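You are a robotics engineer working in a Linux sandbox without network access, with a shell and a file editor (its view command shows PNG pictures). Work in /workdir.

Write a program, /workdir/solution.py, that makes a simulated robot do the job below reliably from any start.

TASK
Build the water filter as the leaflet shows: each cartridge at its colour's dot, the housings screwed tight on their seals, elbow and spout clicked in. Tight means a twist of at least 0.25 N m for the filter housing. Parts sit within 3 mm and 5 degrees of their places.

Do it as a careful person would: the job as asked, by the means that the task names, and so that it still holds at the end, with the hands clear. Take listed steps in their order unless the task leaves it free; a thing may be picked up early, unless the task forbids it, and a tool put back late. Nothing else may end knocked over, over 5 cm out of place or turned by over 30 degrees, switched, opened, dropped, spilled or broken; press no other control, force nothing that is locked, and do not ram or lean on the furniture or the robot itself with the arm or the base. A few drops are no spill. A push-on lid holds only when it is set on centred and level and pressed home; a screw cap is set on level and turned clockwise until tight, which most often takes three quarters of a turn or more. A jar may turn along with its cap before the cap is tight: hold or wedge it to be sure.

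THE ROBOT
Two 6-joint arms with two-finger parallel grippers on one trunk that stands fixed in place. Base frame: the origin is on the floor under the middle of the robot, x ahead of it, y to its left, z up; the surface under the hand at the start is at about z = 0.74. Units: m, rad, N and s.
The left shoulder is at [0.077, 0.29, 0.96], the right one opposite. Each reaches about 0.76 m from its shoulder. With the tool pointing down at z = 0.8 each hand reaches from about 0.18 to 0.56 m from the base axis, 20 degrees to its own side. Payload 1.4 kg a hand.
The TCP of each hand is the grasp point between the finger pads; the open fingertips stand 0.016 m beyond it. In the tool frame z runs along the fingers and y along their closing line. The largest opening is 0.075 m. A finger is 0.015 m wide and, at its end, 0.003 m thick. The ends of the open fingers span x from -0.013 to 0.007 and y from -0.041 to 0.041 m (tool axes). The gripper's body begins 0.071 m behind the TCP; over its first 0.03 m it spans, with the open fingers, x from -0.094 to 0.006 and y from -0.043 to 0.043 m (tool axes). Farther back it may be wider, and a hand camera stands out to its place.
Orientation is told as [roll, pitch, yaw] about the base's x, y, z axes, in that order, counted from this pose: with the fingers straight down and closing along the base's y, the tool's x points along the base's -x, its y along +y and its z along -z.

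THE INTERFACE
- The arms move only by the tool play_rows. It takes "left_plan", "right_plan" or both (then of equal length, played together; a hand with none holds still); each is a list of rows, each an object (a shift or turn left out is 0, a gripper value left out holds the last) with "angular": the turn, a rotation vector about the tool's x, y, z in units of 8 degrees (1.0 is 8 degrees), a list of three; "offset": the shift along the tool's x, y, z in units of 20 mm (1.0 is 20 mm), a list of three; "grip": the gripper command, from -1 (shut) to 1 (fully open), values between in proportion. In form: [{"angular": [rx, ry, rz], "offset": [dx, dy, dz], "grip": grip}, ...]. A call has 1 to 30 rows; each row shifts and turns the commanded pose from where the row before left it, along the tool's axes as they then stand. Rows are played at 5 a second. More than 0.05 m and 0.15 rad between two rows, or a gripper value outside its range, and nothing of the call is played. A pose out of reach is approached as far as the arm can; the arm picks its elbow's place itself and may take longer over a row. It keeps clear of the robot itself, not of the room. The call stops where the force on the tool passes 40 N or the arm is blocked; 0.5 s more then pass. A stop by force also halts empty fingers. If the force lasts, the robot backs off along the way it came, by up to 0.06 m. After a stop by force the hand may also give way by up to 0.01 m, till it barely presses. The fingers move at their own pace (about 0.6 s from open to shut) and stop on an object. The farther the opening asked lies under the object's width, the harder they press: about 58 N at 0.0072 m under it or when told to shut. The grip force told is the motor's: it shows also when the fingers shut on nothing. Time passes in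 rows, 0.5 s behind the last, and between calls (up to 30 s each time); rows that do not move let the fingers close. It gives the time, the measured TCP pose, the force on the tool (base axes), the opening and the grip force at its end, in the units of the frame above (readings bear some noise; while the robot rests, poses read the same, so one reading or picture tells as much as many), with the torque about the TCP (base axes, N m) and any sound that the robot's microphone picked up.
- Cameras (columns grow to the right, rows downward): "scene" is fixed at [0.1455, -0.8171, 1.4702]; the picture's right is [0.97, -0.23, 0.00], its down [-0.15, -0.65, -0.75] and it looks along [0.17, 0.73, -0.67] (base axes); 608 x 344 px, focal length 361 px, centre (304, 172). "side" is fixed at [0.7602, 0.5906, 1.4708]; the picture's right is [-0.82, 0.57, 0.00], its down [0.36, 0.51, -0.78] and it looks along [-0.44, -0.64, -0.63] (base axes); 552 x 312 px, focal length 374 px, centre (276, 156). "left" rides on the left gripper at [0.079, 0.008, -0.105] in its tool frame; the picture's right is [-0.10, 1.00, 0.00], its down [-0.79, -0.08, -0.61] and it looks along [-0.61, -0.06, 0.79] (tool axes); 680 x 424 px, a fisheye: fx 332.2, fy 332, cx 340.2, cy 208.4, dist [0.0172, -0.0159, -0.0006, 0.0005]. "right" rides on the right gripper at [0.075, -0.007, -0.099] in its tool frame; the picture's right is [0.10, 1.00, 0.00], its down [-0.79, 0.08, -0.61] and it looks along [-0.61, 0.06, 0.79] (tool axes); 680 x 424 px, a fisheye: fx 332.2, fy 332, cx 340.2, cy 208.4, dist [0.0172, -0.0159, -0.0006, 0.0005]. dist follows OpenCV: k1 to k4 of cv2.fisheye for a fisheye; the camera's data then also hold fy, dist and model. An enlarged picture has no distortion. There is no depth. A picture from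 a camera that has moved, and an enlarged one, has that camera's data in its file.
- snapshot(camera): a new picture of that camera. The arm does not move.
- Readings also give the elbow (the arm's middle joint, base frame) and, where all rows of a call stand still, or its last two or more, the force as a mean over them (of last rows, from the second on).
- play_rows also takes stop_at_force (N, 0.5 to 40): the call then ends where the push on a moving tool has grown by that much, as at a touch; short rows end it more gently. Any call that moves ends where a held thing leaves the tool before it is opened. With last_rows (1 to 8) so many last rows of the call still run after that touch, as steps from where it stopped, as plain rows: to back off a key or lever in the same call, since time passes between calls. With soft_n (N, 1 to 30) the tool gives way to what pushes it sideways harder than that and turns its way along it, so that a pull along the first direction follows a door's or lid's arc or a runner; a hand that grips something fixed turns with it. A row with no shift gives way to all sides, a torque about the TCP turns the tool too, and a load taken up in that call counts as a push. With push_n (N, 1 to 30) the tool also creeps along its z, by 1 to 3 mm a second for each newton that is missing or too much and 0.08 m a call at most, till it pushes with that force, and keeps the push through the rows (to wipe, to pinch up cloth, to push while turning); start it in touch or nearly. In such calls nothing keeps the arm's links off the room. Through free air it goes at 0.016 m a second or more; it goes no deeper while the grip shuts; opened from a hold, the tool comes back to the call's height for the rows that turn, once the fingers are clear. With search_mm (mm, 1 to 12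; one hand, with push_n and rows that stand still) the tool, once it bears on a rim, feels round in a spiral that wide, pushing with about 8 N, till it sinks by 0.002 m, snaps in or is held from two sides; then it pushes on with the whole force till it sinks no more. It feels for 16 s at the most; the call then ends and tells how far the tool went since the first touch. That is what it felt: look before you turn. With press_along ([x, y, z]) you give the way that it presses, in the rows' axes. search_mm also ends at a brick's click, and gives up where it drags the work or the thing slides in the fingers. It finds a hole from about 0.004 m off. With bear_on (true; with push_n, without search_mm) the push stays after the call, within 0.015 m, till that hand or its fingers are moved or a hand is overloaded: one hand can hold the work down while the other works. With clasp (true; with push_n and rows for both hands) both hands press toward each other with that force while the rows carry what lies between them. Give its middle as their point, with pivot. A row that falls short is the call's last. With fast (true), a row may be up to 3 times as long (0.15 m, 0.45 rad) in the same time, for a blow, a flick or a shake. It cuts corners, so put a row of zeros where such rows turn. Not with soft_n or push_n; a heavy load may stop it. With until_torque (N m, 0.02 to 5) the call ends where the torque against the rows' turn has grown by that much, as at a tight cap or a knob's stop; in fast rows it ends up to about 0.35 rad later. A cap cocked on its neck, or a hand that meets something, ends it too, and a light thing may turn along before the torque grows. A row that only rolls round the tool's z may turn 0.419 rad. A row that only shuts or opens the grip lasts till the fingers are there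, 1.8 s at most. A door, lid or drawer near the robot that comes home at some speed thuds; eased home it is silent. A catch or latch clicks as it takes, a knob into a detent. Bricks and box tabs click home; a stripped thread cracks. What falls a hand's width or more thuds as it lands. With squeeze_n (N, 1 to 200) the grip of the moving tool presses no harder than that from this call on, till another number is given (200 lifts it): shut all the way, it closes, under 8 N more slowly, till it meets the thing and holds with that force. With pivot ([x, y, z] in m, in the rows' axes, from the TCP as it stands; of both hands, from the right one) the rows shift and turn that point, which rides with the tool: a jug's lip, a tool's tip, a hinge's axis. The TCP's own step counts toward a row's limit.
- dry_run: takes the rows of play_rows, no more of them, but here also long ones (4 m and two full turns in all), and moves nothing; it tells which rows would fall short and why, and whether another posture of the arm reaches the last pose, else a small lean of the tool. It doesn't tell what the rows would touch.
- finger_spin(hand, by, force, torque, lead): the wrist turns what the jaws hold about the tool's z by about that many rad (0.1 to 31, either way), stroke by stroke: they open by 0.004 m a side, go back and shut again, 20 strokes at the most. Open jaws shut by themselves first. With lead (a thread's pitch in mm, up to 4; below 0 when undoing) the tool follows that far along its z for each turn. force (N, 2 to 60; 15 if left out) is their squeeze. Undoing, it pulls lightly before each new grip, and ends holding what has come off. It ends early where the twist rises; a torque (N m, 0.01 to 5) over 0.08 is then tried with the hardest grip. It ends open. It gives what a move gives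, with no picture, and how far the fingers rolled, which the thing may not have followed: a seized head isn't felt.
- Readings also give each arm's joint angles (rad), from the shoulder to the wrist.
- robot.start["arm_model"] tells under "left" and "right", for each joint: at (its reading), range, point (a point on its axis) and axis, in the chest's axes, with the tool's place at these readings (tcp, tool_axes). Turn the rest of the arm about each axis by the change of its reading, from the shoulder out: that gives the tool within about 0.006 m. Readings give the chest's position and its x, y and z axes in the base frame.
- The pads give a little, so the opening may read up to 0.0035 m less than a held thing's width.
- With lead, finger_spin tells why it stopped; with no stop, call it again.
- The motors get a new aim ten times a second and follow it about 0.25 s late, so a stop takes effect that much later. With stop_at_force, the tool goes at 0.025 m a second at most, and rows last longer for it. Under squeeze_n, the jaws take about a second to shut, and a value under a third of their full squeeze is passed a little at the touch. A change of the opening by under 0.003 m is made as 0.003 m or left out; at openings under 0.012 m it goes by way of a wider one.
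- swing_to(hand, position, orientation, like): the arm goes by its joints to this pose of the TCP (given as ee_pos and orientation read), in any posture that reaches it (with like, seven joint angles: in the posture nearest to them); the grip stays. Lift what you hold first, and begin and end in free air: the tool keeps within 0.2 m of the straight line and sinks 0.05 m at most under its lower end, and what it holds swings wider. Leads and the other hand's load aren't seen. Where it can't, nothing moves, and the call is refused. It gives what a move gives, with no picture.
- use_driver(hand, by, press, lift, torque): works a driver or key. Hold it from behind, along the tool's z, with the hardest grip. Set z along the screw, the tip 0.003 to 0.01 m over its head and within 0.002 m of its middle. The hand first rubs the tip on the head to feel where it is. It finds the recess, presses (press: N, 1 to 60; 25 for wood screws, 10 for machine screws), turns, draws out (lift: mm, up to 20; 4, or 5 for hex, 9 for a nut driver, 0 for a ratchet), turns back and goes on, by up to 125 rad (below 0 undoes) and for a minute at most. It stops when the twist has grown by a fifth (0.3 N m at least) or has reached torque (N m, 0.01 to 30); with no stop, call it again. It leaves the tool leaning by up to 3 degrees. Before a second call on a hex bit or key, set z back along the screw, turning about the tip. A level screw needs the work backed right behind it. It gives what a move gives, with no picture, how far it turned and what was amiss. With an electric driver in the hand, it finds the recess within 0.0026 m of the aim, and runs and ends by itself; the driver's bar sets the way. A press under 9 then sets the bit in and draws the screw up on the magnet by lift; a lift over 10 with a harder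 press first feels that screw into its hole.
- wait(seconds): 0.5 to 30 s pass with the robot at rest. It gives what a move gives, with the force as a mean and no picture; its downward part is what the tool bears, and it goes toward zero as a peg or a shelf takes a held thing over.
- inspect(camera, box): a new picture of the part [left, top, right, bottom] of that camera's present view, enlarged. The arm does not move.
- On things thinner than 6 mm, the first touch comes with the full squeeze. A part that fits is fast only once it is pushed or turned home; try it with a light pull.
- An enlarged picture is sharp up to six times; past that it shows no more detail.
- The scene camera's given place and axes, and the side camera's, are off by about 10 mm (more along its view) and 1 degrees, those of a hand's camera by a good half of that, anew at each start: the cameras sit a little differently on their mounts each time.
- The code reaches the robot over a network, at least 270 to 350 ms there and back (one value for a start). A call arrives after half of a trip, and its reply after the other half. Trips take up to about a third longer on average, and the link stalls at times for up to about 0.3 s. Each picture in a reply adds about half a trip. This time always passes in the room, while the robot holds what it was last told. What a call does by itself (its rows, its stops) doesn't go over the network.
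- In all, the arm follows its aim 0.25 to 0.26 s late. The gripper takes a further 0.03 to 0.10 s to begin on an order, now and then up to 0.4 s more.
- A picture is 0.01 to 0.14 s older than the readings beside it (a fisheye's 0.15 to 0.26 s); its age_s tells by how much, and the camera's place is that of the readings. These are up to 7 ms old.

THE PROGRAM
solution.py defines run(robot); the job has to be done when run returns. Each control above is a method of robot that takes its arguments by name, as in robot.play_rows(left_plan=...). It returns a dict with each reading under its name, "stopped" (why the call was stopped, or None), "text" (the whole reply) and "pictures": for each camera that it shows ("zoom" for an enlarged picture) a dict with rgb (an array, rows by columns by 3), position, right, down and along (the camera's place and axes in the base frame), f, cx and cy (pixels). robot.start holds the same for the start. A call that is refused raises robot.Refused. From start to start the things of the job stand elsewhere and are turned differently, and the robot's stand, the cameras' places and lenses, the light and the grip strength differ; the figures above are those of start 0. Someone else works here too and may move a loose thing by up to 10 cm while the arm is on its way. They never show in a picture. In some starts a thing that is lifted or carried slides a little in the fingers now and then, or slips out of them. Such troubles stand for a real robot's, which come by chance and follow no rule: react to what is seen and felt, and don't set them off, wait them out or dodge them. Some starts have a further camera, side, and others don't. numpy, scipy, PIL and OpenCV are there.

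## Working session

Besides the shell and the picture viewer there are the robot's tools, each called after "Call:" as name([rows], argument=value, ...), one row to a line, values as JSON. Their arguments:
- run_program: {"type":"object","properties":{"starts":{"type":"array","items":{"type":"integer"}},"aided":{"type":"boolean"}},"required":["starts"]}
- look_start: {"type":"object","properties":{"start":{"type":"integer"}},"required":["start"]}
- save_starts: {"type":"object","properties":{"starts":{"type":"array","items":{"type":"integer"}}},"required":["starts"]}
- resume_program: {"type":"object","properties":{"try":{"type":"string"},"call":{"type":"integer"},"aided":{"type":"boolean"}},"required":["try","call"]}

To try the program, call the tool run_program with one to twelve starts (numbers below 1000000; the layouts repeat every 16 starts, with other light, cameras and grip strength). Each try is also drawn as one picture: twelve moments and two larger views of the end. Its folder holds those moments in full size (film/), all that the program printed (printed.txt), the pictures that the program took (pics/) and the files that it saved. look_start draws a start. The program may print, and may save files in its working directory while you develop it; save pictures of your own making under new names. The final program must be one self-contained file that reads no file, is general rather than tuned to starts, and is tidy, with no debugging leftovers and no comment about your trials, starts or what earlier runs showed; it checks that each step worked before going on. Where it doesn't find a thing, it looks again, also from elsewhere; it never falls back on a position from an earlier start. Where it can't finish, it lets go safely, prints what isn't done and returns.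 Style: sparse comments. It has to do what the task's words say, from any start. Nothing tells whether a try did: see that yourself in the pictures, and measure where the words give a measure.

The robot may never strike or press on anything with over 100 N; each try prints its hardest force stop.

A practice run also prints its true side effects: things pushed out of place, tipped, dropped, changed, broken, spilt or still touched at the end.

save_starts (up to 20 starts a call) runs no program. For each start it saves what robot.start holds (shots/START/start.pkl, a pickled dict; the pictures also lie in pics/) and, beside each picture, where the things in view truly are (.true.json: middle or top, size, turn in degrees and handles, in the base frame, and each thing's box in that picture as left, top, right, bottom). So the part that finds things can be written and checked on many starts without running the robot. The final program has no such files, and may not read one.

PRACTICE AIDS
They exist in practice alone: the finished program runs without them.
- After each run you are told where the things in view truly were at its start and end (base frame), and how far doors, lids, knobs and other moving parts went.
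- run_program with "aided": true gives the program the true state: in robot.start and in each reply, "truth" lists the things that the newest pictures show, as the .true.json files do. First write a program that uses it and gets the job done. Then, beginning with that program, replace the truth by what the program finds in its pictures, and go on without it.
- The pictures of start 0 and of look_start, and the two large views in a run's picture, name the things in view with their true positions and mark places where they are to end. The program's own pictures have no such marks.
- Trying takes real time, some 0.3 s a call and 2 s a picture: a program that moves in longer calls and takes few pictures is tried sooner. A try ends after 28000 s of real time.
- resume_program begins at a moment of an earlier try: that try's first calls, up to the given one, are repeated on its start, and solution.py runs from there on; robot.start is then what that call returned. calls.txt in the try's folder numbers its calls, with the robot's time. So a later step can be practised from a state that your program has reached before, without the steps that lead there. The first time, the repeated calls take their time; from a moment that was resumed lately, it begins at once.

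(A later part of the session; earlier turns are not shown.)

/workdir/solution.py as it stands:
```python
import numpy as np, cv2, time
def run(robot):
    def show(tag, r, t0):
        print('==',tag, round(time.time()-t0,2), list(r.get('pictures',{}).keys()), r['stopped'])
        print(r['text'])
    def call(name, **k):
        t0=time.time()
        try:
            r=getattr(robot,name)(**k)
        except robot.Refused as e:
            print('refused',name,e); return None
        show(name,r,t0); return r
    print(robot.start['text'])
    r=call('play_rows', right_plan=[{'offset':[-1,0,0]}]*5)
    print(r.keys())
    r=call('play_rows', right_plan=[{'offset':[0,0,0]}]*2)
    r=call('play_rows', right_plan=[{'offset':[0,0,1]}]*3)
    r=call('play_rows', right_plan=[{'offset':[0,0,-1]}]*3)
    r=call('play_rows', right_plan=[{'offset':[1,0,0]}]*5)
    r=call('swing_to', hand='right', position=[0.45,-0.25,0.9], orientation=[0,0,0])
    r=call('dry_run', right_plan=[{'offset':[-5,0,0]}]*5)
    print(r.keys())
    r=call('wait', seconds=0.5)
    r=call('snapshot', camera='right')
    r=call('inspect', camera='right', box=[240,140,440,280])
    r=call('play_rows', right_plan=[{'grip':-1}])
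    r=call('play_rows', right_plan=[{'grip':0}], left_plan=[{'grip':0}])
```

```bash
mkdir -p /workdir/src && cd /workdir && cat > src/a_core.py <<'EOF'
import numpy as np
import cv2
from scipy.spatial.transform import Rotation

TABLE = 0.74
EX, EY, EZ = np.eye(3)
DOWN = np.diag([-1.0, 1.0, -1.0])
HANDS = ('left', 'right')


# ---------------------------------------------------------------- geometry

def unit(v):
    v = np.asarray(v, float)
    return v / (np.linalg.norm(v, axis=-1, keepdims=True) + 1e-12)


def norm(v):
    return float(np.linalg.norm(v))


def rot(v):
    return cv2.Rodrigues(np.asarray(v, float).reshape(3, 1))[0]


def rotvec(R):
    return Rotation.from_matrix(R[:3, :3]).as_rotvec()


def pose(R=None, p=(0, 0, 0)):
    T = np.eye(4)
    if R is not None:
        T[:3, :3] = R
    T[:3, 3] = p
    return T


def shift(x=0.0, y=0.0, z=0.0):
    return pose(None, (x, y, z))


def inv(T):
    return pose(T[:3, :3].T, -T[:3, :3].T @ T[:3, 3])


def apply(T, p):
    return np.asarray(p, float) @ T[:3, :3].T + T[:3, 3]


def wrap(a):
    return (a + np.pi) % (2 * np.pi) - np.pi


def tool_down(p, yaw=0.0, pitch=0.0):
    """Fingers down; a positive pitch swings them forward, away from the camera."""
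    return pose(rot(EZ * yaw) @ rot(-EY * pitch) @ DOWN, p)


def blend(A, B, t):
    R = A[:3, :3] @ rot(t * rotvec(A[:3, :3].T @ B[:3, :3]))
    return pose(R, A[:3, 3] + t * (B[:3, 3] - A[:3, 3]))


def angle_about(axis, a, b):
    a = a - axis * (axis @ a)
    b = b - axis * (axis @ b)
    return float(np.arctan2(axis @ np.cross(a, b), a @ b))


class Chain:
    """Kinematics of one arm: a yaw, three parallel pitches and a two-axis wrist."""
    USED = [0, 1, 3, 4, 5, 6]

    def __init__(self, model, chest):
        pick = lambda key: np.array(model[key], float)[self.USED]
        self.q0, self.limits = pick('at'), pick('range')
        self.point = apply(chest, pick('point'))
        self.axis = unit(pick('axis') @ chest[:3, :3].T)
        R = Rotation.from_matrix(np.array(model['tool_axes']).T).as_matrix()
        self.home = chest @ pose(R, model['tcp'])
        self.wrist = self.point[5] + self.axis[5] * (self.axis[5] @ (self.point[4] - self.point[5]))

    def turn(self, i, by):
        R = rot(self.axis[i] * by)
        return pose(R, self.point[i] - R @ self.point[i])

    def frames(self, q):
        out, T = [], np.eye(4)
        for i in range(6):
            T = T @ self.turn(i, q[i] - self.q0[i])
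            out.append(T)
        return out

    def fk(self, q):
        return self.frames(q)[-1] @ self.home

    def ik(self, T):
        """Elbow-up joint angles, or None where the pose is too far away."""
        ax, pt = self.axis, self.point
        G = T @ inv(self.home)
        d = np.zeros(6)
        d[0] = angle_about(ax[0], self.wrist - pt[0], apply(G, self.wrist) - pt[0])
        G = self.turn(0, -d[0]) @ G
        z, n = G[:3, :3] @ ax[5], ax[1]
        side = np.cross(ax[4], ax[5])
        d[4] = np.sign(side @ n) * (np.arcsin(np.clip(z @ n, -1, 1)) - np.arcsin(ax[5] @ n))
        total = angle_about(n, rot(ax[4] * d[4]) @ ax[5], z)
        R = rot(n * total)
        d[5] = angle_about(ax[5], ax[4], (R @ rot(ax[4] * d[4])).T @ G[:3, :3] @ ax[4])
        flat = lambda v: v - n * (n @ v)
        goal = flat(apply(G, self.wrist) + R @ (pt[3] - self.wrist) - pt[1])
        upper, fore = flat(pt[2] - pt[1]), flat(pt[3] - pt[2])
        c = (goal @ goal - upper @ upper - fore @ fore) / (2 * norm(upper) * norm(fore))
        if abs(c) > 1:
            return None
        bend = angle_about(n, upper, fore)
        d[2] = np.sign(bend) * np.arccos(c) - bend
        d[1] = angle_about(n, upper + rot(n * d[2]) @ fore, goal)
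        d[3] = total - d[1] - d[2]
        mid = self.limits.mean(1)
        return mid + wrap(self.q0 + d - mid)

    def margin(self, T):
        """Least distance of a joint from its end (rad); negative where out of reach."""
        q = self.ik(T)
        if q is None:
            return -1.0
        return float(min((q - self.limits[:, 0]).min(), (self.limits[:, 1] - q).min()))
EOF
cat > tmp/t1.py <<'EOF'
import sys,pickle,time; sys.path.insert(0,'src')
from a_core import *
d=pickle.load(open('shots/0/start.pkl','rb'))
chest=pose(np.array(d['chest axes']).T,d['chest position'])
rng=np.random.default_rng(0)
for h in HANDS:
    c=Chain(d['arm_model'][h],chest)
    print(c.wrist, inv(c.home)@np.r_[c.wrist,1])
    for k in range(5):
        q=c.q0+rng.uniform(-.6,.6,6)
        t=time.time(); q2=c.ik(c.fk(q)); t=time.time()-t
        print(np.round(q2-q,4),t)
c=Chain(d['arm_model']['right'],chest)
for pitch in [-30,-15,0,15,30,45,60,90]:
    print('pitch',pitch)
    for z in [1.1,1.05,1.0,0.95,0.9,0.85,0.8,0.76]:
        print(z,' '.join('%5.2f'%c.margin(tool_down([0.06+r,-0.3,z],0,np.radians(pitch))) for r in np.arange(0.1,0.8,0.05)))
print('    ',' '.join('%5.2f'%r for r in np.arange(0.1,0.8,0.05)))
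EOF
python3 tmp/t1.py
```

```text
[0.3541636  0.12167532 1.1622332 ] [-4.39747940e-02  3.25412223e-05 -1.66329391e-01  1.00000000e+00]
[-0.  0. -0. -0. -0. -0.] 0.0007014274597167969
[ 0. -0.  0. -0. -0.  0.] 0.0003504753112792969
[-0.  0.  0. -0. -0. -0.] 0.0003795623779296875
[-0.  0. -0. -0. -0. -0.] 0.000316619873046875
[-0. -0.  0. -0.  0. -0.] 0.0003261566162109375
[ 0.32976562 -0.17400876  1.1608386 ] [-4.40156443e-02  2.74834071e-05 -1.66289829e-01  1.00000000e+00]
[-0.  0. -0.  0. -0. -0.] 0.00034880638122558594
[-0. -0. -0.  0.  0. -0.] 0.0003228187561035156
[-0.     -0.      0.0001 -0.0001  0.     -0.    ] 0.0003025531768798828
[ 0.     -0.     -0.0001  0.0001 -0.      0.    ] 0.0003237724304199219
[-0.     -0.      0.0001 -0.0001 -0.     -0.    ] 0.0003085136413574219
pitch -30
1.1 -0.57 -0.58 -0.65 -0.83 -1.00 -1.00 -1.00 -1.00 -1.00 -1.00 -1.00 -1.00 -1.00 -1.00
1.05 -0.37 -0.38 -0.43 -0.53 -1.00 -1.00 -1.00 -1.00 -1.00 -1.00 -1.00 -1.00 -1.00 -1.00
1.0 -0.17 -0.18 -0.23 -0.32 -0.49 -1.00 -1.00 -1.00 -1.00 -1.00 -1.00 -1.00 -1.00 -1.00
0.95  0.04  0.02 -0.04 -0.13 -0.28 -1.00 -1.00 -1.00 -1.00 -1.00 -1.00 -1.00 -1.00 -1.00
0.9  0.25  0.21  0.14  0.04 -0.10 -0.35 -1.00 -1.00 -1.00 -1.00 -1.00 -1.00 -1.00 -1.00
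0.85  0.48  0.41  0.32  0.20  0.05 -0.17 -1.00 -1.00 -1.00 -1.00 -1.00 -1.00 -1.00 -1.00
0.8  0.64  0.60  0.48  0.35  0.19 -0.04 -1.00 -1.00 -1.00 -1.00 -1.00 -1.00 -1.00 -1.00
0.76  0.63  0.74  0.60  0.46  0.28  0.05 -1.00 -1.00 -1.00 -1.00 -1.00 -1.00 -1.00 -1.00
pitch -15
1.1 -0.47 -0.45 -0.47 -0.57 -1.00 -1.00 -1.00 -1.00 -1.00 -1.00 -1.00 -1.00 -1.00 -1.00
1.05 -0.27 -0.24 -0.25 -0.31 -0.44 -1.00 -1.00 -1.00 -1.00 -1.00 -1.00 -1.00 -1.00 -1.00
1.0 -0.08 -0.05 -0.05 -0.10 -0.19 -0.40 -1.00 -1.00 -1.00 -1.00 -1.00 -1.00 -1.00 -1.00
0.95  0.13  0.16  0.15  0.10  0.01 -0.14 -1.00 -1.00 -1.00 -1.00 -1.00 -1.00 -1.00 -1.00
0.9  0.35  0.36  0.34  0.29  0.19  0.06 -0.23 -1.00 -1.00 -1.00 -1.00 -1.00 -1.00 -1.00
0.85  0.53  0.59  0.54  0.47  0.36  0.22 -0.00 -1.00 -1.00 -1.00 -1.00 -1.00 -1.00 -1.00
0.8  0.44  0.65  0.74  0.64  0.52  0.37  0.16 -1.00 -1.00 -1.00 -1.00 -1.00 -1.00 -1.00
0.76  0.41  0.62  0.84  0.77  0.64  0.48  0.26 -1.00 -1.00 -1.00 -1.00 -1.00 -1.00 -1.00
pitch 0
1.1 -0.35 -0.29 -0.27 -0.30 -0.40 -1.00 -1.00 -1.00 -1.00 -1.00 -1.00 -1.00 -1.00 -1.00
1.05 -0.16 -0.10 -0.06 -0.07 -0.12 -0.25 -1.00 -1.00 -1.00 -1.00 -1.00 -1.00 -1.00 -1.00
1.0  0.02  0.10  0.13  0.14  0.10  0.01 -0.20 -1.00 -1.00 -1.00 -1.00 -1.00 -1.00 -1.00
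0.95  0.21  0.29  0.33  0.33  0.30  0.22  0.08 -1.00 -1.00 -1.00 -1.00 -1.00 -1.00 -1.00
0.9  0.42  0.51  0.54  0.53  0.49  0.41  0.28  0.03 -1.00 -1.00 -1.00 -1.00 -1.00 -1.00
0.85  0.38  0.54  0.72  0.74  0.68  0.59  0.46  0.25 -1.00 -1.00 -1.00 -1.00 -1.00 -1.00
0.8  0.25  0.43  0.63  0.84  0.86  0.75  0.61  0.42 -1.00 -1.00 -1.00 -1.00 -1.00 -1.00
0.76  0.18  0.38  0.59  0.80  1.00  0.87  0.73  0.53 -1.00 -1.00 -1.00 -1.00 -1.00 -1.00
pitch 15
1.1 -0.21 -0.12 -0.06 -0.03 -0.04 -0.12 -1.00 -1.00 -1.00 -1.00 -1.00 -1.00 -1.00 -1.00
1.05 -0.04  0.06  0.14  0.18  0.19  0.15  0.04 -1.00 -1.00 -1.00 -1.00 -1.00 -1.00 -1.00
1.0  0.11  0.24  0.33  0.38  0.39  0.36  0.29  0.13 -1.00 -1.00 -1.00 -1.00 -1.00 -1.00
0.95  0.28  0.42  0.52  0.58  0.59  0.56  0.50  0.38 -1.00 -1.00 -1.00 -1.00 -1.00 -1.00
0.9  0.44  0.53  0.65  0.79  0.79  0.75  0.68  0.57  0.38 -1.00 -1.00 -1.00 -1.00 -1.00
0.85  0.25  0.36  0.50  0.68  0.88  0.94  0.86  0.75  0.57 -1.00 -1.00 -1.00 -1.00 -1.00
0.8  0.07  0.21  0.39  0.58  0.79  1.02  1.03  0.91  0.73 -1.00 -1.00 -1.00 -1.00 -1.00
0.76 -0.04  0.13  0.33  0.53  0.75  0.98  1.16  1.02  0.84  0.45 -1.00 -1.00 -1.00 -1.00
pitch 30
1.1 -0.05  0.07  0.17  0.25  0.29  0.29  0.25  0.09 -1.00 -1.00 -1.00 -1.00 -1.00 -1.00
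1.05  0.08  0.23  0.35  0.43  0.49  0.50  0.48  0.41  0.20 -1.00 -1.00 -1.00 -1.00 -1.00
1.0  0.21  0.38  0.52  0.62  0.68  0.70  0.69  0.63  0.51 -1.00 -1.00 -1.00 -1.00 -1.00
0.95  0.33  0.54  0.64  0.75  0.88  0.90  0.89  0.83  0.73  0.54 -1.00 -1.00 -1.00 -1.00
0.9  0.34  0.37  0.45  0.58  0.73  0.92  1.08  1.02  0.92  0.76 -1.00 -1.00 -1.00 -1.00
0.85  0.14  0.18  0.28  0.43  0.60  0.80  1.02  1.20  1.09  0.93  0.45 -1.00 -1.00 -1.00
0.8 -0.06  0.00  0.14  0.32  0.51  0.72  0.94  1.19  1.24  1.08  0.66 -1.00 -1.00 -1.00
0.76 -0.22 -0.11  0.07  0.26  0.47  0.68  0.91  1.16  1.23  1.06  0.72 -1.00 -1.00 -1.00
pitch 45
1.1  0.11  0.27  0.41  0.52  0.61  0.66  0.68  0.66  0.58 -1.00 -1.00 -1.00 -1.00 -1.00
1.05  0.21  0.40  0.56  0.69  0.79  0.86  0.88  0.87  0.82  0.69 -1.00 -1.00 -1.00 -1.00
1.0  0.27  0.46  0.66  0.72  0.82  0.95  1.08  1.07  1.02  0.92  0.66 -1.00 -1.00 -1.00
0.95  0.12  0.36  0.45  0.52  0.63  0.77  0.95  1.15  1.21  1.12  0.95 -1.00 -1.00 -1.00
0.9 -0.06  0.23  0.25  0.33  0.47  0.63  0.82  1.03  1.27  1.30  1.12  0.49 -1.00 -1.00
0.85 -0.29  0.03  0.06  0.18  0.33  0.52  0.72  0.94  1.18  1.38  1.19  0.71 -1.00 -1.00
0.8 -0.70 -0.17 -0.11  0.06  0.25  0.45  0.66  0.88  1.13  1.28  1.11  0.81 -1.00 -1.00
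0.76 -1.28 -1.00 -0.17  0.03  0.22  0.43  0.64  0.87  1.12  1.18  1.02  0.80 -1.00 -1.00
pitch 60
1.1 -1.23  0.44  0.59  0.77  0.94  1.03  1.09  1.12  1.10  1.04  0.79 -1.00 -1.00 -1.00
1.05 -1.08  0.30  0.48  0.69  0.75  0.85  0.98  1.15  1.30  1.25  1.10  0.55 -1.00 -1.00
1.0 -1.08  0.15  0.38  0.48  0.55  0.66  0.81  0.98  1.19  1.43  1.30  0.89 -1.00 -1.00
0.95 -1.08 -0.01  0.25  0.28  0.36  0.49  0.66  0.84  1.06  1.30  1.44  1.08  0.29 -1.00
0.9 -1.08 -0.23  0.05  0.09  0.20  0.36  0.54  0.74  0.96  1.20  1.38  1.19  0.65 -1.00
0.85 -1.08 -0.59 -0.14 -0.08  0.08  0.27  0.47  0.68  0.90  1.10  1.23  1.11  0.76 -1.00
0.8 -1.08 -1.32 -1.00 -0.16  0.04  0.24  0.44  0.66  0.82  0.95  1.09  1.01  0.77 -1.00
0.76 -1.08 -0.93 -1.54 -0.59 -0.08  0.19  0.38  0.54  0.69  0.84  1.00  0.91  0.68 -1.00
pitch 90
1.1 -1.18 -1.34  0.09  0.33  0.42  0.49  0.60  0.75  0.92  0.99  1.05  1.14  0.99 -1.00
1.05 -1.08 -1.11 -0.09  0.20  0.22  0.31  0.44  0.60  0.76  0.80  0.86  0.96  1.11  0.57
1.0 -1.08 -1.08 -0.35 -0.00  0.03  0.15  0.31  0.50  0.54  0.60  0.69  0.80  0.95  0.75
0.95 -1.08 -1.08 -0.79 -0.20 -0.13  0.04  0.17  0.23  0.31  0.41  0.52  0.65  0.81  0.83
0.9 -1.08 -1.08 -1.13 -0.77 -0.85 -0.40 -0.19 -0.04  0.10  0.23  0.37  0.52  0.69  0.77
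0.85 -1.08 -1.08 -0.67 -1.17 -1.31 -0.80 -0.49 -0.26 -0.08  0.08  0.24  0.41  0.60  0.64
0.8 -1.08 -1.08 -1.05 -1.41 -1.37 -0.98 -0.67 -0.43 -0.22 -0.04  0.14  0.32  0.53  0.47
0.76 -1.08 -1.08 -1.26 -1.54 -1.35 -1.03 -0.75 -0.51 -0.30 -0.11  0.08  0.28  0.50  0.27
      0.10  0.15  0.20  0.25  0.30  0.35  0.40  0.45  0.50  0.55  0.60  0.65  0.70  0.75
```

```bash
cd /workdir && cat > tmp/t2.py <<'EOF'
import sys,pickle,time; sys.path.insert(0,'src')
from a_core import *
np.set_printoptions(precision=4,suppress=True,linewidth=200)
ims=[]
for s in range(16):
    d=pickle.load(open(f'shots/{s}/start.pkl','rb'))
    for h in HANDS:
        p=d['pictures'][h]
        T=pose(Rotation.from_euler('xyz',d[h+'_orientation']).as_matrix()@DOWN,d[h+'_ee_pos'])
        C=pose(np.array([p['right'],p['down'],p['along']]).T,p['position'])
        X=inv(T)@C
        print(s,h,np.array(d[h+'_ee_pos']),X[:3,3],X[:3,0],X[:3,2],p['f'],p.get('fy'),p['cx'],p['cy'],p.get('dist'),p['rgb'].shape)
    print({k:(np.round(v['position'],2),v['f']) for k,v in d['pictures'].items() if k in('scene','side')})
    if s<12: ims.append(d['pictures']['left' if s%2 else 'right']['rgb'][:,:,::-1])
cv2.imwrite('tmp/m.png',cv2.resize(np.vstack([np.hstack(ims[i:i+3]) for i in range(0,12,3)]),None,fx=.8,fy=.8,interpolation=cv2.INTER_AREA))
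EOF
python3 tmp/t2.py
```

```text
0 left [0.3115 0.1191 0.9954] [ 0.079   0.0073 -0.1052] [-0.0988  0.995   0.0011] [-0.6101 -0.0614  0.79  ] 332.2 332.0 340.2 208.4 [ 0.0172 -0.0159 -0.0006  0.0005] (424, 680, 3)
0 right [ 0.2871 -0.1714  0.9942] [ 0.0756 -0.0074 -0.0992] [0.0965 0.9954 0.0025] [-0.6094  0.0572  0.7908] 332.2 332.0 340.2 208.4 [ 0.0172 -0.0159 -0.0006  0.0005] (424, 680, 3)
{'scene': (array([ 0.15, -0.82,  1.47]), 360.8), 'side': (array([0.76, 0.59, 1.47]), 374.4)}
1 left [0.31   0.1226 0.9698] [ 0.0787  0.0073 -0.1048] [-0.0967  0.9953  0.0016] [-0.6076 -0.0602  0.7921] 332.2 332.0 340.2 208.4 [ 0.0172 -0.0159 -0.0006  0.0005] (424, 680, 3)
1 right [ 0.3074 -0.1305  0.9697] [ 0.0802 -0.0087 -0.1054] [0.0977 0.9952 0.002 ] [-0.6077  0.0581  0.7921] 332.2 332.0 340.2 208.4 [ 0.0172 -0.0159 -0.0006  0.0005] (424, 680, 3)
{'scene': (array([0.11, 0.78, 1.43]), 362.0), 'side': (array([ 0.24, -0.74,  1.96]), 418.5)}
2 left [0.2738 0.0248 0.9703] [ 0.0788  0.0079 -0.1046] [-0.0949  0.9955 -0.0012] [-0.609  -0.0572  0.7911] 332.2 332.0 340.2 208.4 [ 0.0172 -0.0159 -0.0006  0.0005] (424, 680, 3)
2 right [ 0.3076 -0.2996  0.9687] [ 0.0791 -0.0091 -0.1052] [ 0.0989  0.9951 -0.0001] [-0.6091  0.0606  0.7908] 332.2 332.0 340.2 208.4 [ 0.0172 -0.0159 -0.0006  0.0005] (424, 680, 3)
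{'scene': (array([-0.3 ,  0.8 ,  2.17]), 472.6), 'side': (array([0.62, 0.4 , 1.6 ]), 334.1)}
3 left [0.3008 0.1448 0.9931] [ 0.0798  0.0078 -0.105 ] [-0.0972  0.9952  0.0003] [-0.6103 -0.0597  0.7899] 332.2 332.0 340.2 208.4 [ 0.0172 -0.0159 -0.0006  0.0005] (424, 680, 3)
3 right [ 0.3097 -0.1224  0.9693] [ 0.0781 -0.0066 -0.1052] [0.0967 0.9954 0.0016] [-0.6099  0.058   0.7904] 332.2 332.0 340.2 208.4 [ 0.0172 -0.0159 -0.0006  0.0005] (424, 680, 3)
{'scene': (array([0.76, 0.69, 1.43]), 452.1), 'side': (array([ 0.15, -0.8 ,  1.43]), 428.6)}
4 left [0.2996 0.1467 1.0124] [ 0.0788  0.0078 -0.1048] [-0.0985  0.9951 -0.0022] [-0.6085 -0.0585  0.7914] 332.2 332.0 340.2 208.4 [ 0.0172 -0.0159 -0.0006  0.0005] (424, 680, 3)
4 right [ 0.3034 -0.1376  0.9688] [ 0.0791 -0.0091 -0.1048] [ 0.0969  0.9953 -0.0012] [-0.6094  0.0603  0.7905] 332.2 332.0 340.2 208.4 [ 0.0172 -0.0159 -0.0006  0.0005] (424, 680, 3)
{'scene': (array([0.49, 0.86, 1.47]), 373.4), 'side': (array([-0.7 ,  1.53,  2.19]), 428.6)}
5 left [0.3179 0.1072 0.97  ] [ 0.0796  0.0083 -0.1047] [-0.0965  0.9953  0.0005] [-0.6089 -0.0593  0.791 ] 332.2 332.0 340.2 208.4 [ 0.0172 -0.0159 -0.0006  0.0005] (424, 680, 3)
5 right [ 0.3133 -0.2406  0.9691] [ 0.0784 -0.007  -0.105 ] [ 0.0994  0.9951 -0.0018] [-0.6092  0.0623  0.7907] 332.2 332.0 340.2 208.4 [ 0.0172 -0.0159 -0.0006  0.0005] (424, 680, 3)
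{'scene': (array([0.73, 0.59, 1.5 ]), 353.1), 'side': (array([-0.17, -1.04,  2.14]), 428.6)}
6 left [0.3439 0.2435 0.9695] [ 0.0784  0.0079 -0.1048] [-0.0977  0.9951 -0.0004] [-0.6075 -0.0594  0.7921] 332.2 332.0 340.2 208.4 [ 0.0172 -0.0159 -0.0006  0.0005] (424, 680, 3)
6 right [ 0.2578 -0.0967  1.0218] [ 0.0792 -0.0089 -0.1054] [ 0.0973  0.9953 -0.0012] [-0.6067  0.0601  0.7926] 332.2 332.0 340.2 208.4 [ 0.0172 -0.0159 -0.0006  0.0005] (424, 680, 3)
{'scene': (array([ 0.22, -0.66,  1.42]), 403.4), 'side': (array([-0.11,  1.09,  1.6 ]), 428.6)}
7 left [0.2721 0.0398 0.969 ] [ 0.0792  0.0084 -0.1045] [-0.099   0.9951 -0.0004] [-0.6098 -0.0604  0.7903] 332.2 332.0 340.2 208.4 [ 0.0172 -0.0159 -0.0006  0.0005] (424, 680, 3)
7 right [ 0.309  -0.2447  1.0201] [ 0.078  -0.0078 -0.1051] [0.0966 0.9953 0.0003] [-0.6091  0.0589  0.791 ] 332.2 332.0 340.2 208.4 [ 0.0172 -0.0159 -0.0006  0.0005] (424, 680, 3)
{'scene': (array([ 0.23, -0.88,  1.52]), 433.2), 'side': (array([0.8 , 0.61, 1.52]), 428.6)}
8 left [0.2667 0.0703 0.9905] [ 0.0786  0.0079 -0.1052] [-0.0978  0.9952 -0.0005] [-0.6087 -0.0594  0.7912] 332.2 332.0 340.2 208.4 [ 0.0172 -0.0159 -0.0006  0.0005] (424, 680, 3)
8 right [ 0.3427 -0.1974  0.9698] [ 0.079  -0.0087 -0.105 ] [ 0.0957  0.9954 -0.0014] [-0.6098  0.0597  0.7902] 332.2 332.0 340.2 208.4 [ 0.0172 -0.0159 -0.0006  0.0005] (424, 680, 3)
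{'scene': (array([0.86, 0.67, 1.43]), 400.7), 'side': (array([-0.31, -1.31,  1.81]), 428.6)}
9 left [0.3305 0.2682 0.9696] [ 0.0792  0.0073 -0.1047] [-0.097   0.9952 -0.0026] [-0.6081 -0.0572  0.7917] 332.2 332.0 340.2 208.4 [ 0.0172 -0.0159 -0.0006  0.0005] (424, 680, 3)
9 right [ 0.2976 -0.3975  0.9673] [ 0.0798 -0.0088 -0.1048] [ 0.0962  0.9953 -0.0026] [-0.608   0.0609  0.7916] 332.2 332.0 340.2 208.4 [ 0.0172 -0.0159 -0.0006  0.0005] (424, 680, 3)
{'scene': (array([0.23, 0.86, 1.47]), 310.4), 'side': (array([0.05, 1.99, 2.  ]), 428.6)}
10 left [0.2879 0.1694 1.0075] [ 0.0794  0.0079 -0.1052] [-0.0961  0.9954 -0.001 ] [-0.6088 -0.058   0.7912] 332.2 332.0 340.2 208.4 [ 0.0172 -0.0159 -0.0006  0.0005] (424, 680, 3)
10 right [ 0.2718 -0.445   0.9664] [ 0.0784 -0.0073 -0.1051] [ 0.0984  0.9951 -0.0022] [-0.6085  0.0619  0.7912] 332.2 332.0 340.2 208.4 [ 0.0172 -0.0159 -0.0006  0.0005] (424, 680, 3)
{'scene': (array([-0.35,  1.79,  1.97]), 472.6), 'side': (array([0.1 , 0.79, 1.38]), 335.2)}
11 left [0.2971 0.158  1.0272] [ 0.0788  0.0078 -0.1052] [-0.0977  0.9952  0.    ] [-0.6097 -0.06    0.7902] 332.2 332.0 340.2 208.4 [ 0.0172 -0.0159 -0.0006  0.0005] (424, 680, 3)
11 right [ 0.2671 -0.0641  0.97  ] [ 0.0798 -0.0084 -0.1047] [ 0.0984  0.9952 -0.0001] [-0.6102  0.0604  0.79  ] 332.2 332.0 340.2 208.4 [ 0.0172 -0.0159 -0.0006  0.0005] (424, 680, 3)
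{'scene': (array([0.09, 0.79, 1.42]), 399.9), 'side': (array([ 0.31, -0.73,  1.42]), 336.3)}
12 left [0.2679 0.0617 0.9696] [ 0.0798  0.0082 -0.1045] [-0.0984  0.9952 -0.0006] [-0.6087 -0.0598  0.7912] 332.2 332.0 340.2 208.4 [ 0.0172 -0.0159 -0.0006  0.0005] (424, 680, 3)
12 right [ 0.2877 -0.2705  0.9684] [ 0.0784 -0.0071 -0.1053] [ 0.0966  0.9953 -0.0005] [-0.6075  0.0593  0.7921] 332.2 332.0 340.2 208.4 [ 0.0172 -0.0159 -0.0006  0.0005] (424, 680, 3)
{'scene': (array([0.67, 0.63, 1.91]), 424.2), 'side': (array([ 0.06, -1.1 ,  2.22]), 428.6)}
13 left [0.2703 0.054  0.9697] [ 0.0788  0.0078 -0.1049] [-0.0958  0.9954  0.    ] [-0.6088 -0.0588  0.7911] 332.2 332.0 340.2 208.4 [ 0.0172 -0.0159 -0.0006  0.0005] (424, 680, 3)
13 right [ 0.2963 -0.1525  1.03  ] [ 0.0789 -0.0087 -0.1053] [0.0991 0.995  0.0009] [-0.6076  0.0599  0.792 ] 332.2 332.0 340.2 208.4 [ 0.0172 -0.0159 -0.0006  0.0005] (424, 680, 3)
{'scene': (array([0.76, 0.57, 1.51]), 376.1), 'side': (array([-0.2 , -0.89,  1.73]), 428.6)}
14 left [0.2713 0.0497 0.9696] [ 0.0799  0.0081 -0.1048] [-0.0992  0.9951  0.0003] [-0.6092 -0.061   0.7906] 332.2 332.0 340.2 208.4 [ 0.0172 -0.0159 -0.0006  0.0005] (424, 680, 3)
14 right [ 0.3297 -0.2176  1.0023] [ 0.0787 -0.007  -0.1052] [ 0.0963  0.9953 -0.0005] [-0.609   0.0593  0.7909] 332.2 332.0 340.2 208.4 [ 0.0172 -0.0159 -0.0006  0.0005] (424, 680, 3)
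{'scene': (array([ 0.54, -1.03,  1.77]), 472.6), 'side': (array([-0.29,  0.81,  2.26]), 428.6)}
15 left [0.2994 0.3932 0.9657] [ 0.0795  0.0074 -0.1049] [-0.0955  0.9954 -0.0005] [-0.6096 -0.058   0.7905] 332.2 332.0 340.2 208.4 [ 0.0172 -0.0159 -0.0006  0.0005] (424, 680, 3)
15 right [ 0.3183 -0.2345  0.9684] [ 0.0789 -0.0065 -0.105 ] [0.098  0.9952 0.0007] [-0.609   0.0594  0.791 ] 332.2 332.0 340.2 208.4 [ 0.0172 -0.0159 -0.0006  0.0005] (424, 680, 3)
{'scene': (array([-0.29,  0.64,  1.83]), 472.6), 'side': (array([0.7 , 0.65, 1.44]), 318.8)}
```

View /workdir/tmp/m.png

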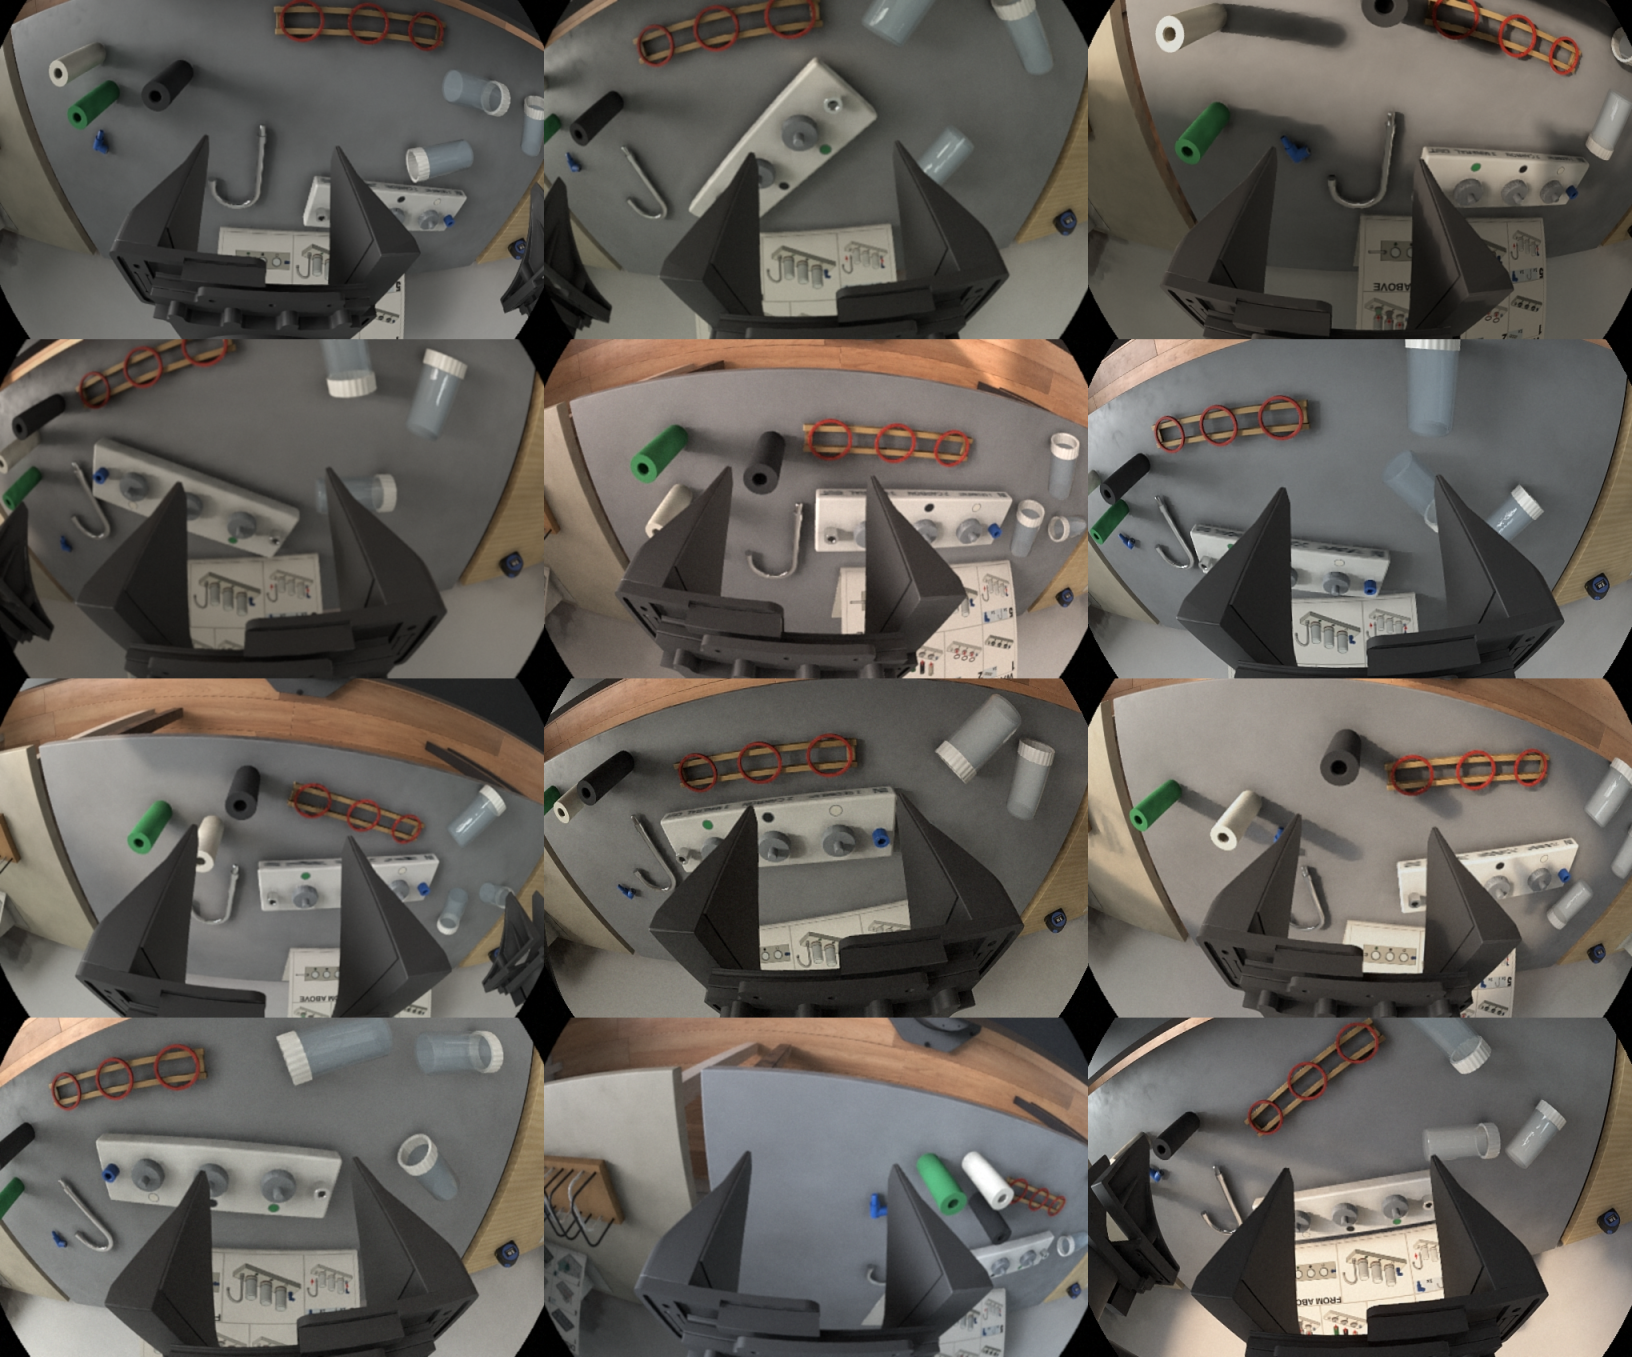

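```bash
cd /workdir && cat > src/dev0.py <<'EOF'
import pickle, time
np.set_printoptions(precision=4, suppress=True, linewidth=200)

class Dev:
    def __init__(self, robot):
        self.robot = robot
        self.last = robot.start
        s = robot.start
        chest = pose(np.array(s['chest axes']).T, s['chest position'])
        model = s.get('arm_model') or MODEL
        self.chain = {h: Chain(model[h], chest) for h in HANDS}
        self.cmd = {h: self.T(h) for h in HANDS}
        self.log = []
    def T(self, h):
        d = self.last
        return pose(Rotation.from_euler('xyz', d[h+'_orientation']).as_matrix() @ DOWN, d[h+'_ee_pos'])
    def q(self, h):
        return np.array(self.last[h+'_joint angles'])[Chain.USED]
    def call(self, name, **k):
        r = getattr(self.robot, name)(**k)
        if 'time_s' in r: self.last = r
        if 'truth' in r: self.truth = r['truth']
        if r['stopped']: print('STOPPED', name, r['stopped'])
        extra = [l for l in r['text'].split('\n') if not l.startswith(('left','right','chest','time_s'))]
        if extra and name not in ('snapshot','inspect'): print('  >', name, extra)
        return r
    def swing(self, h, T):
        q = self.chain[h].ik(T)
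        e = Rotation.from_matrix(T[:3,:3] @ DOWN.T).as_euler('xyz')
        r = self.call('swing_to', hand=h, position=T[:3,3].tolist(), orientation=e.tolist(), like=np.insert(q,2,0).tolist())
        self.cmd[h] = T.copy()
        return r
    def rows(self, A, B, step=0.03, turn=0.14, n=None):
        n = n or max(1, int(np.ceil(max(norm(B[:3,3]-A[:3,3])/step, norm(rotvec(inv(A)@B))/turn))))
        out=[]; P=A
        for i in range(1,n+1):
            Q=blend(A,B,i/n); D=inv(P)@Q; P=Q
            out.append({'offset':(D[:3,3]/0.02).tolist(),'angular':(rotvec(D)/np.radians(8)).tolist()})
        return out
    def line(self, h, T, step=0.03, turn=0.14, **k):
        rows=self.rows(self.cmd[h],T,step,turn)
        for i in range(0,len(rows),30):
            r=self.call('play_rows', **{h+'_plan':rows[i:i+30]}, **k)
            if r['stopped']:
                self.cmd[h]=self.T(h); return r
        self.cmd[h]=T.copy()
        return r
    def grip(self, h, w, **k):
        return self.call('play_rows', **{h+'_plan':[{'grip':float(np.clip(w/0.075*2-1,-1,1))}]}, **k)
    def snap(self, cam, tag='', box=None):
        r = self.call('snapshot', camera=cam) if box is None else self.call('inspect', camera=cam, box=[int(b) for b in box])
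        p = r['pictures'][cam if box is None else 'zoom']
        self.log.append(dict(tag=tag, cam=cam, box=box, pic=p, read={k:v for k,v in self.last.items() if k not in('pictures','text','truth')}, truth=r.get('truth'), cmd=dict(self.cmd)))
        return p
    def save(self):
        pickle.dump(dict(log=self.log, model=self.robot.start.get('arm_model')), open('log.pkl','wb'))
    def thing(self, name):
        return [t for t in self.truth if name in t['name']]
EOF
cat > exp1.py <<'EOF'
def run(robot):
    d = Dev(robot)
    d.truth = robot.start['truth']
    b = d.thing('base')[0]
    c = np.array(b['centre'])
    rng = np.random.default_rng(1)
    for h, sgn in (('left',1),('right',-1)):
        o = 'right' if h=='left' else 'left'
        d.swing(o, tool_down([0.25,-sgn*0.38,1.0],0,0.3))
        d.snap(h,'open')
        d.grip(h,0.0); d.snap(h,'shut')
        d.grip(h,0.04); d.snap(h,'half')
        d.grip(h,0.075)
        n=0
        while n<16:
            yaw=rng.uniform(-1.3,1.3); pitch=rng.uniform(-0.4,0.9); 
            R=tool_down([0,0,0],yaw,pitch)[:3,:3]@rot(EX*rng.uniform(-.3,.3))
            dist=rng.uniform(0.22,0.34); a=np.radians(rng.uniform(16,26))
            cam=c+[0,0,0.0]-R@np.array([-np.sin(a),0,np.cos(a)])*dist
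            T=pose(R,cam-R@np.array([0.079,0,-0.105]))
            if d.chain[h].margin(T)<0.1 or T[2,3]<0.86 or T[0,3]>0.55 or sgn*T[1,3]<-0.12: continue
            try: d.swing(h,T)
            except robot.Refused as e:
                print('refused',e); n+=0.25; continue
            n+=1
            d.call('wait',seconds=0.5)
            d.snap(h,'base')
            print(h,np.round([yaw,pitch],2),T[:3,3],(d.T(h)[:3,3]-T[:3,3])*1000,np.degrees(rotvec(d.T(h)[:3,:3]@T[:3,:3].T)))
    d.save()
EOF
cat src/a_core.py src/dev0.py exp1.py > solution.py
```

```text
(no output)
```

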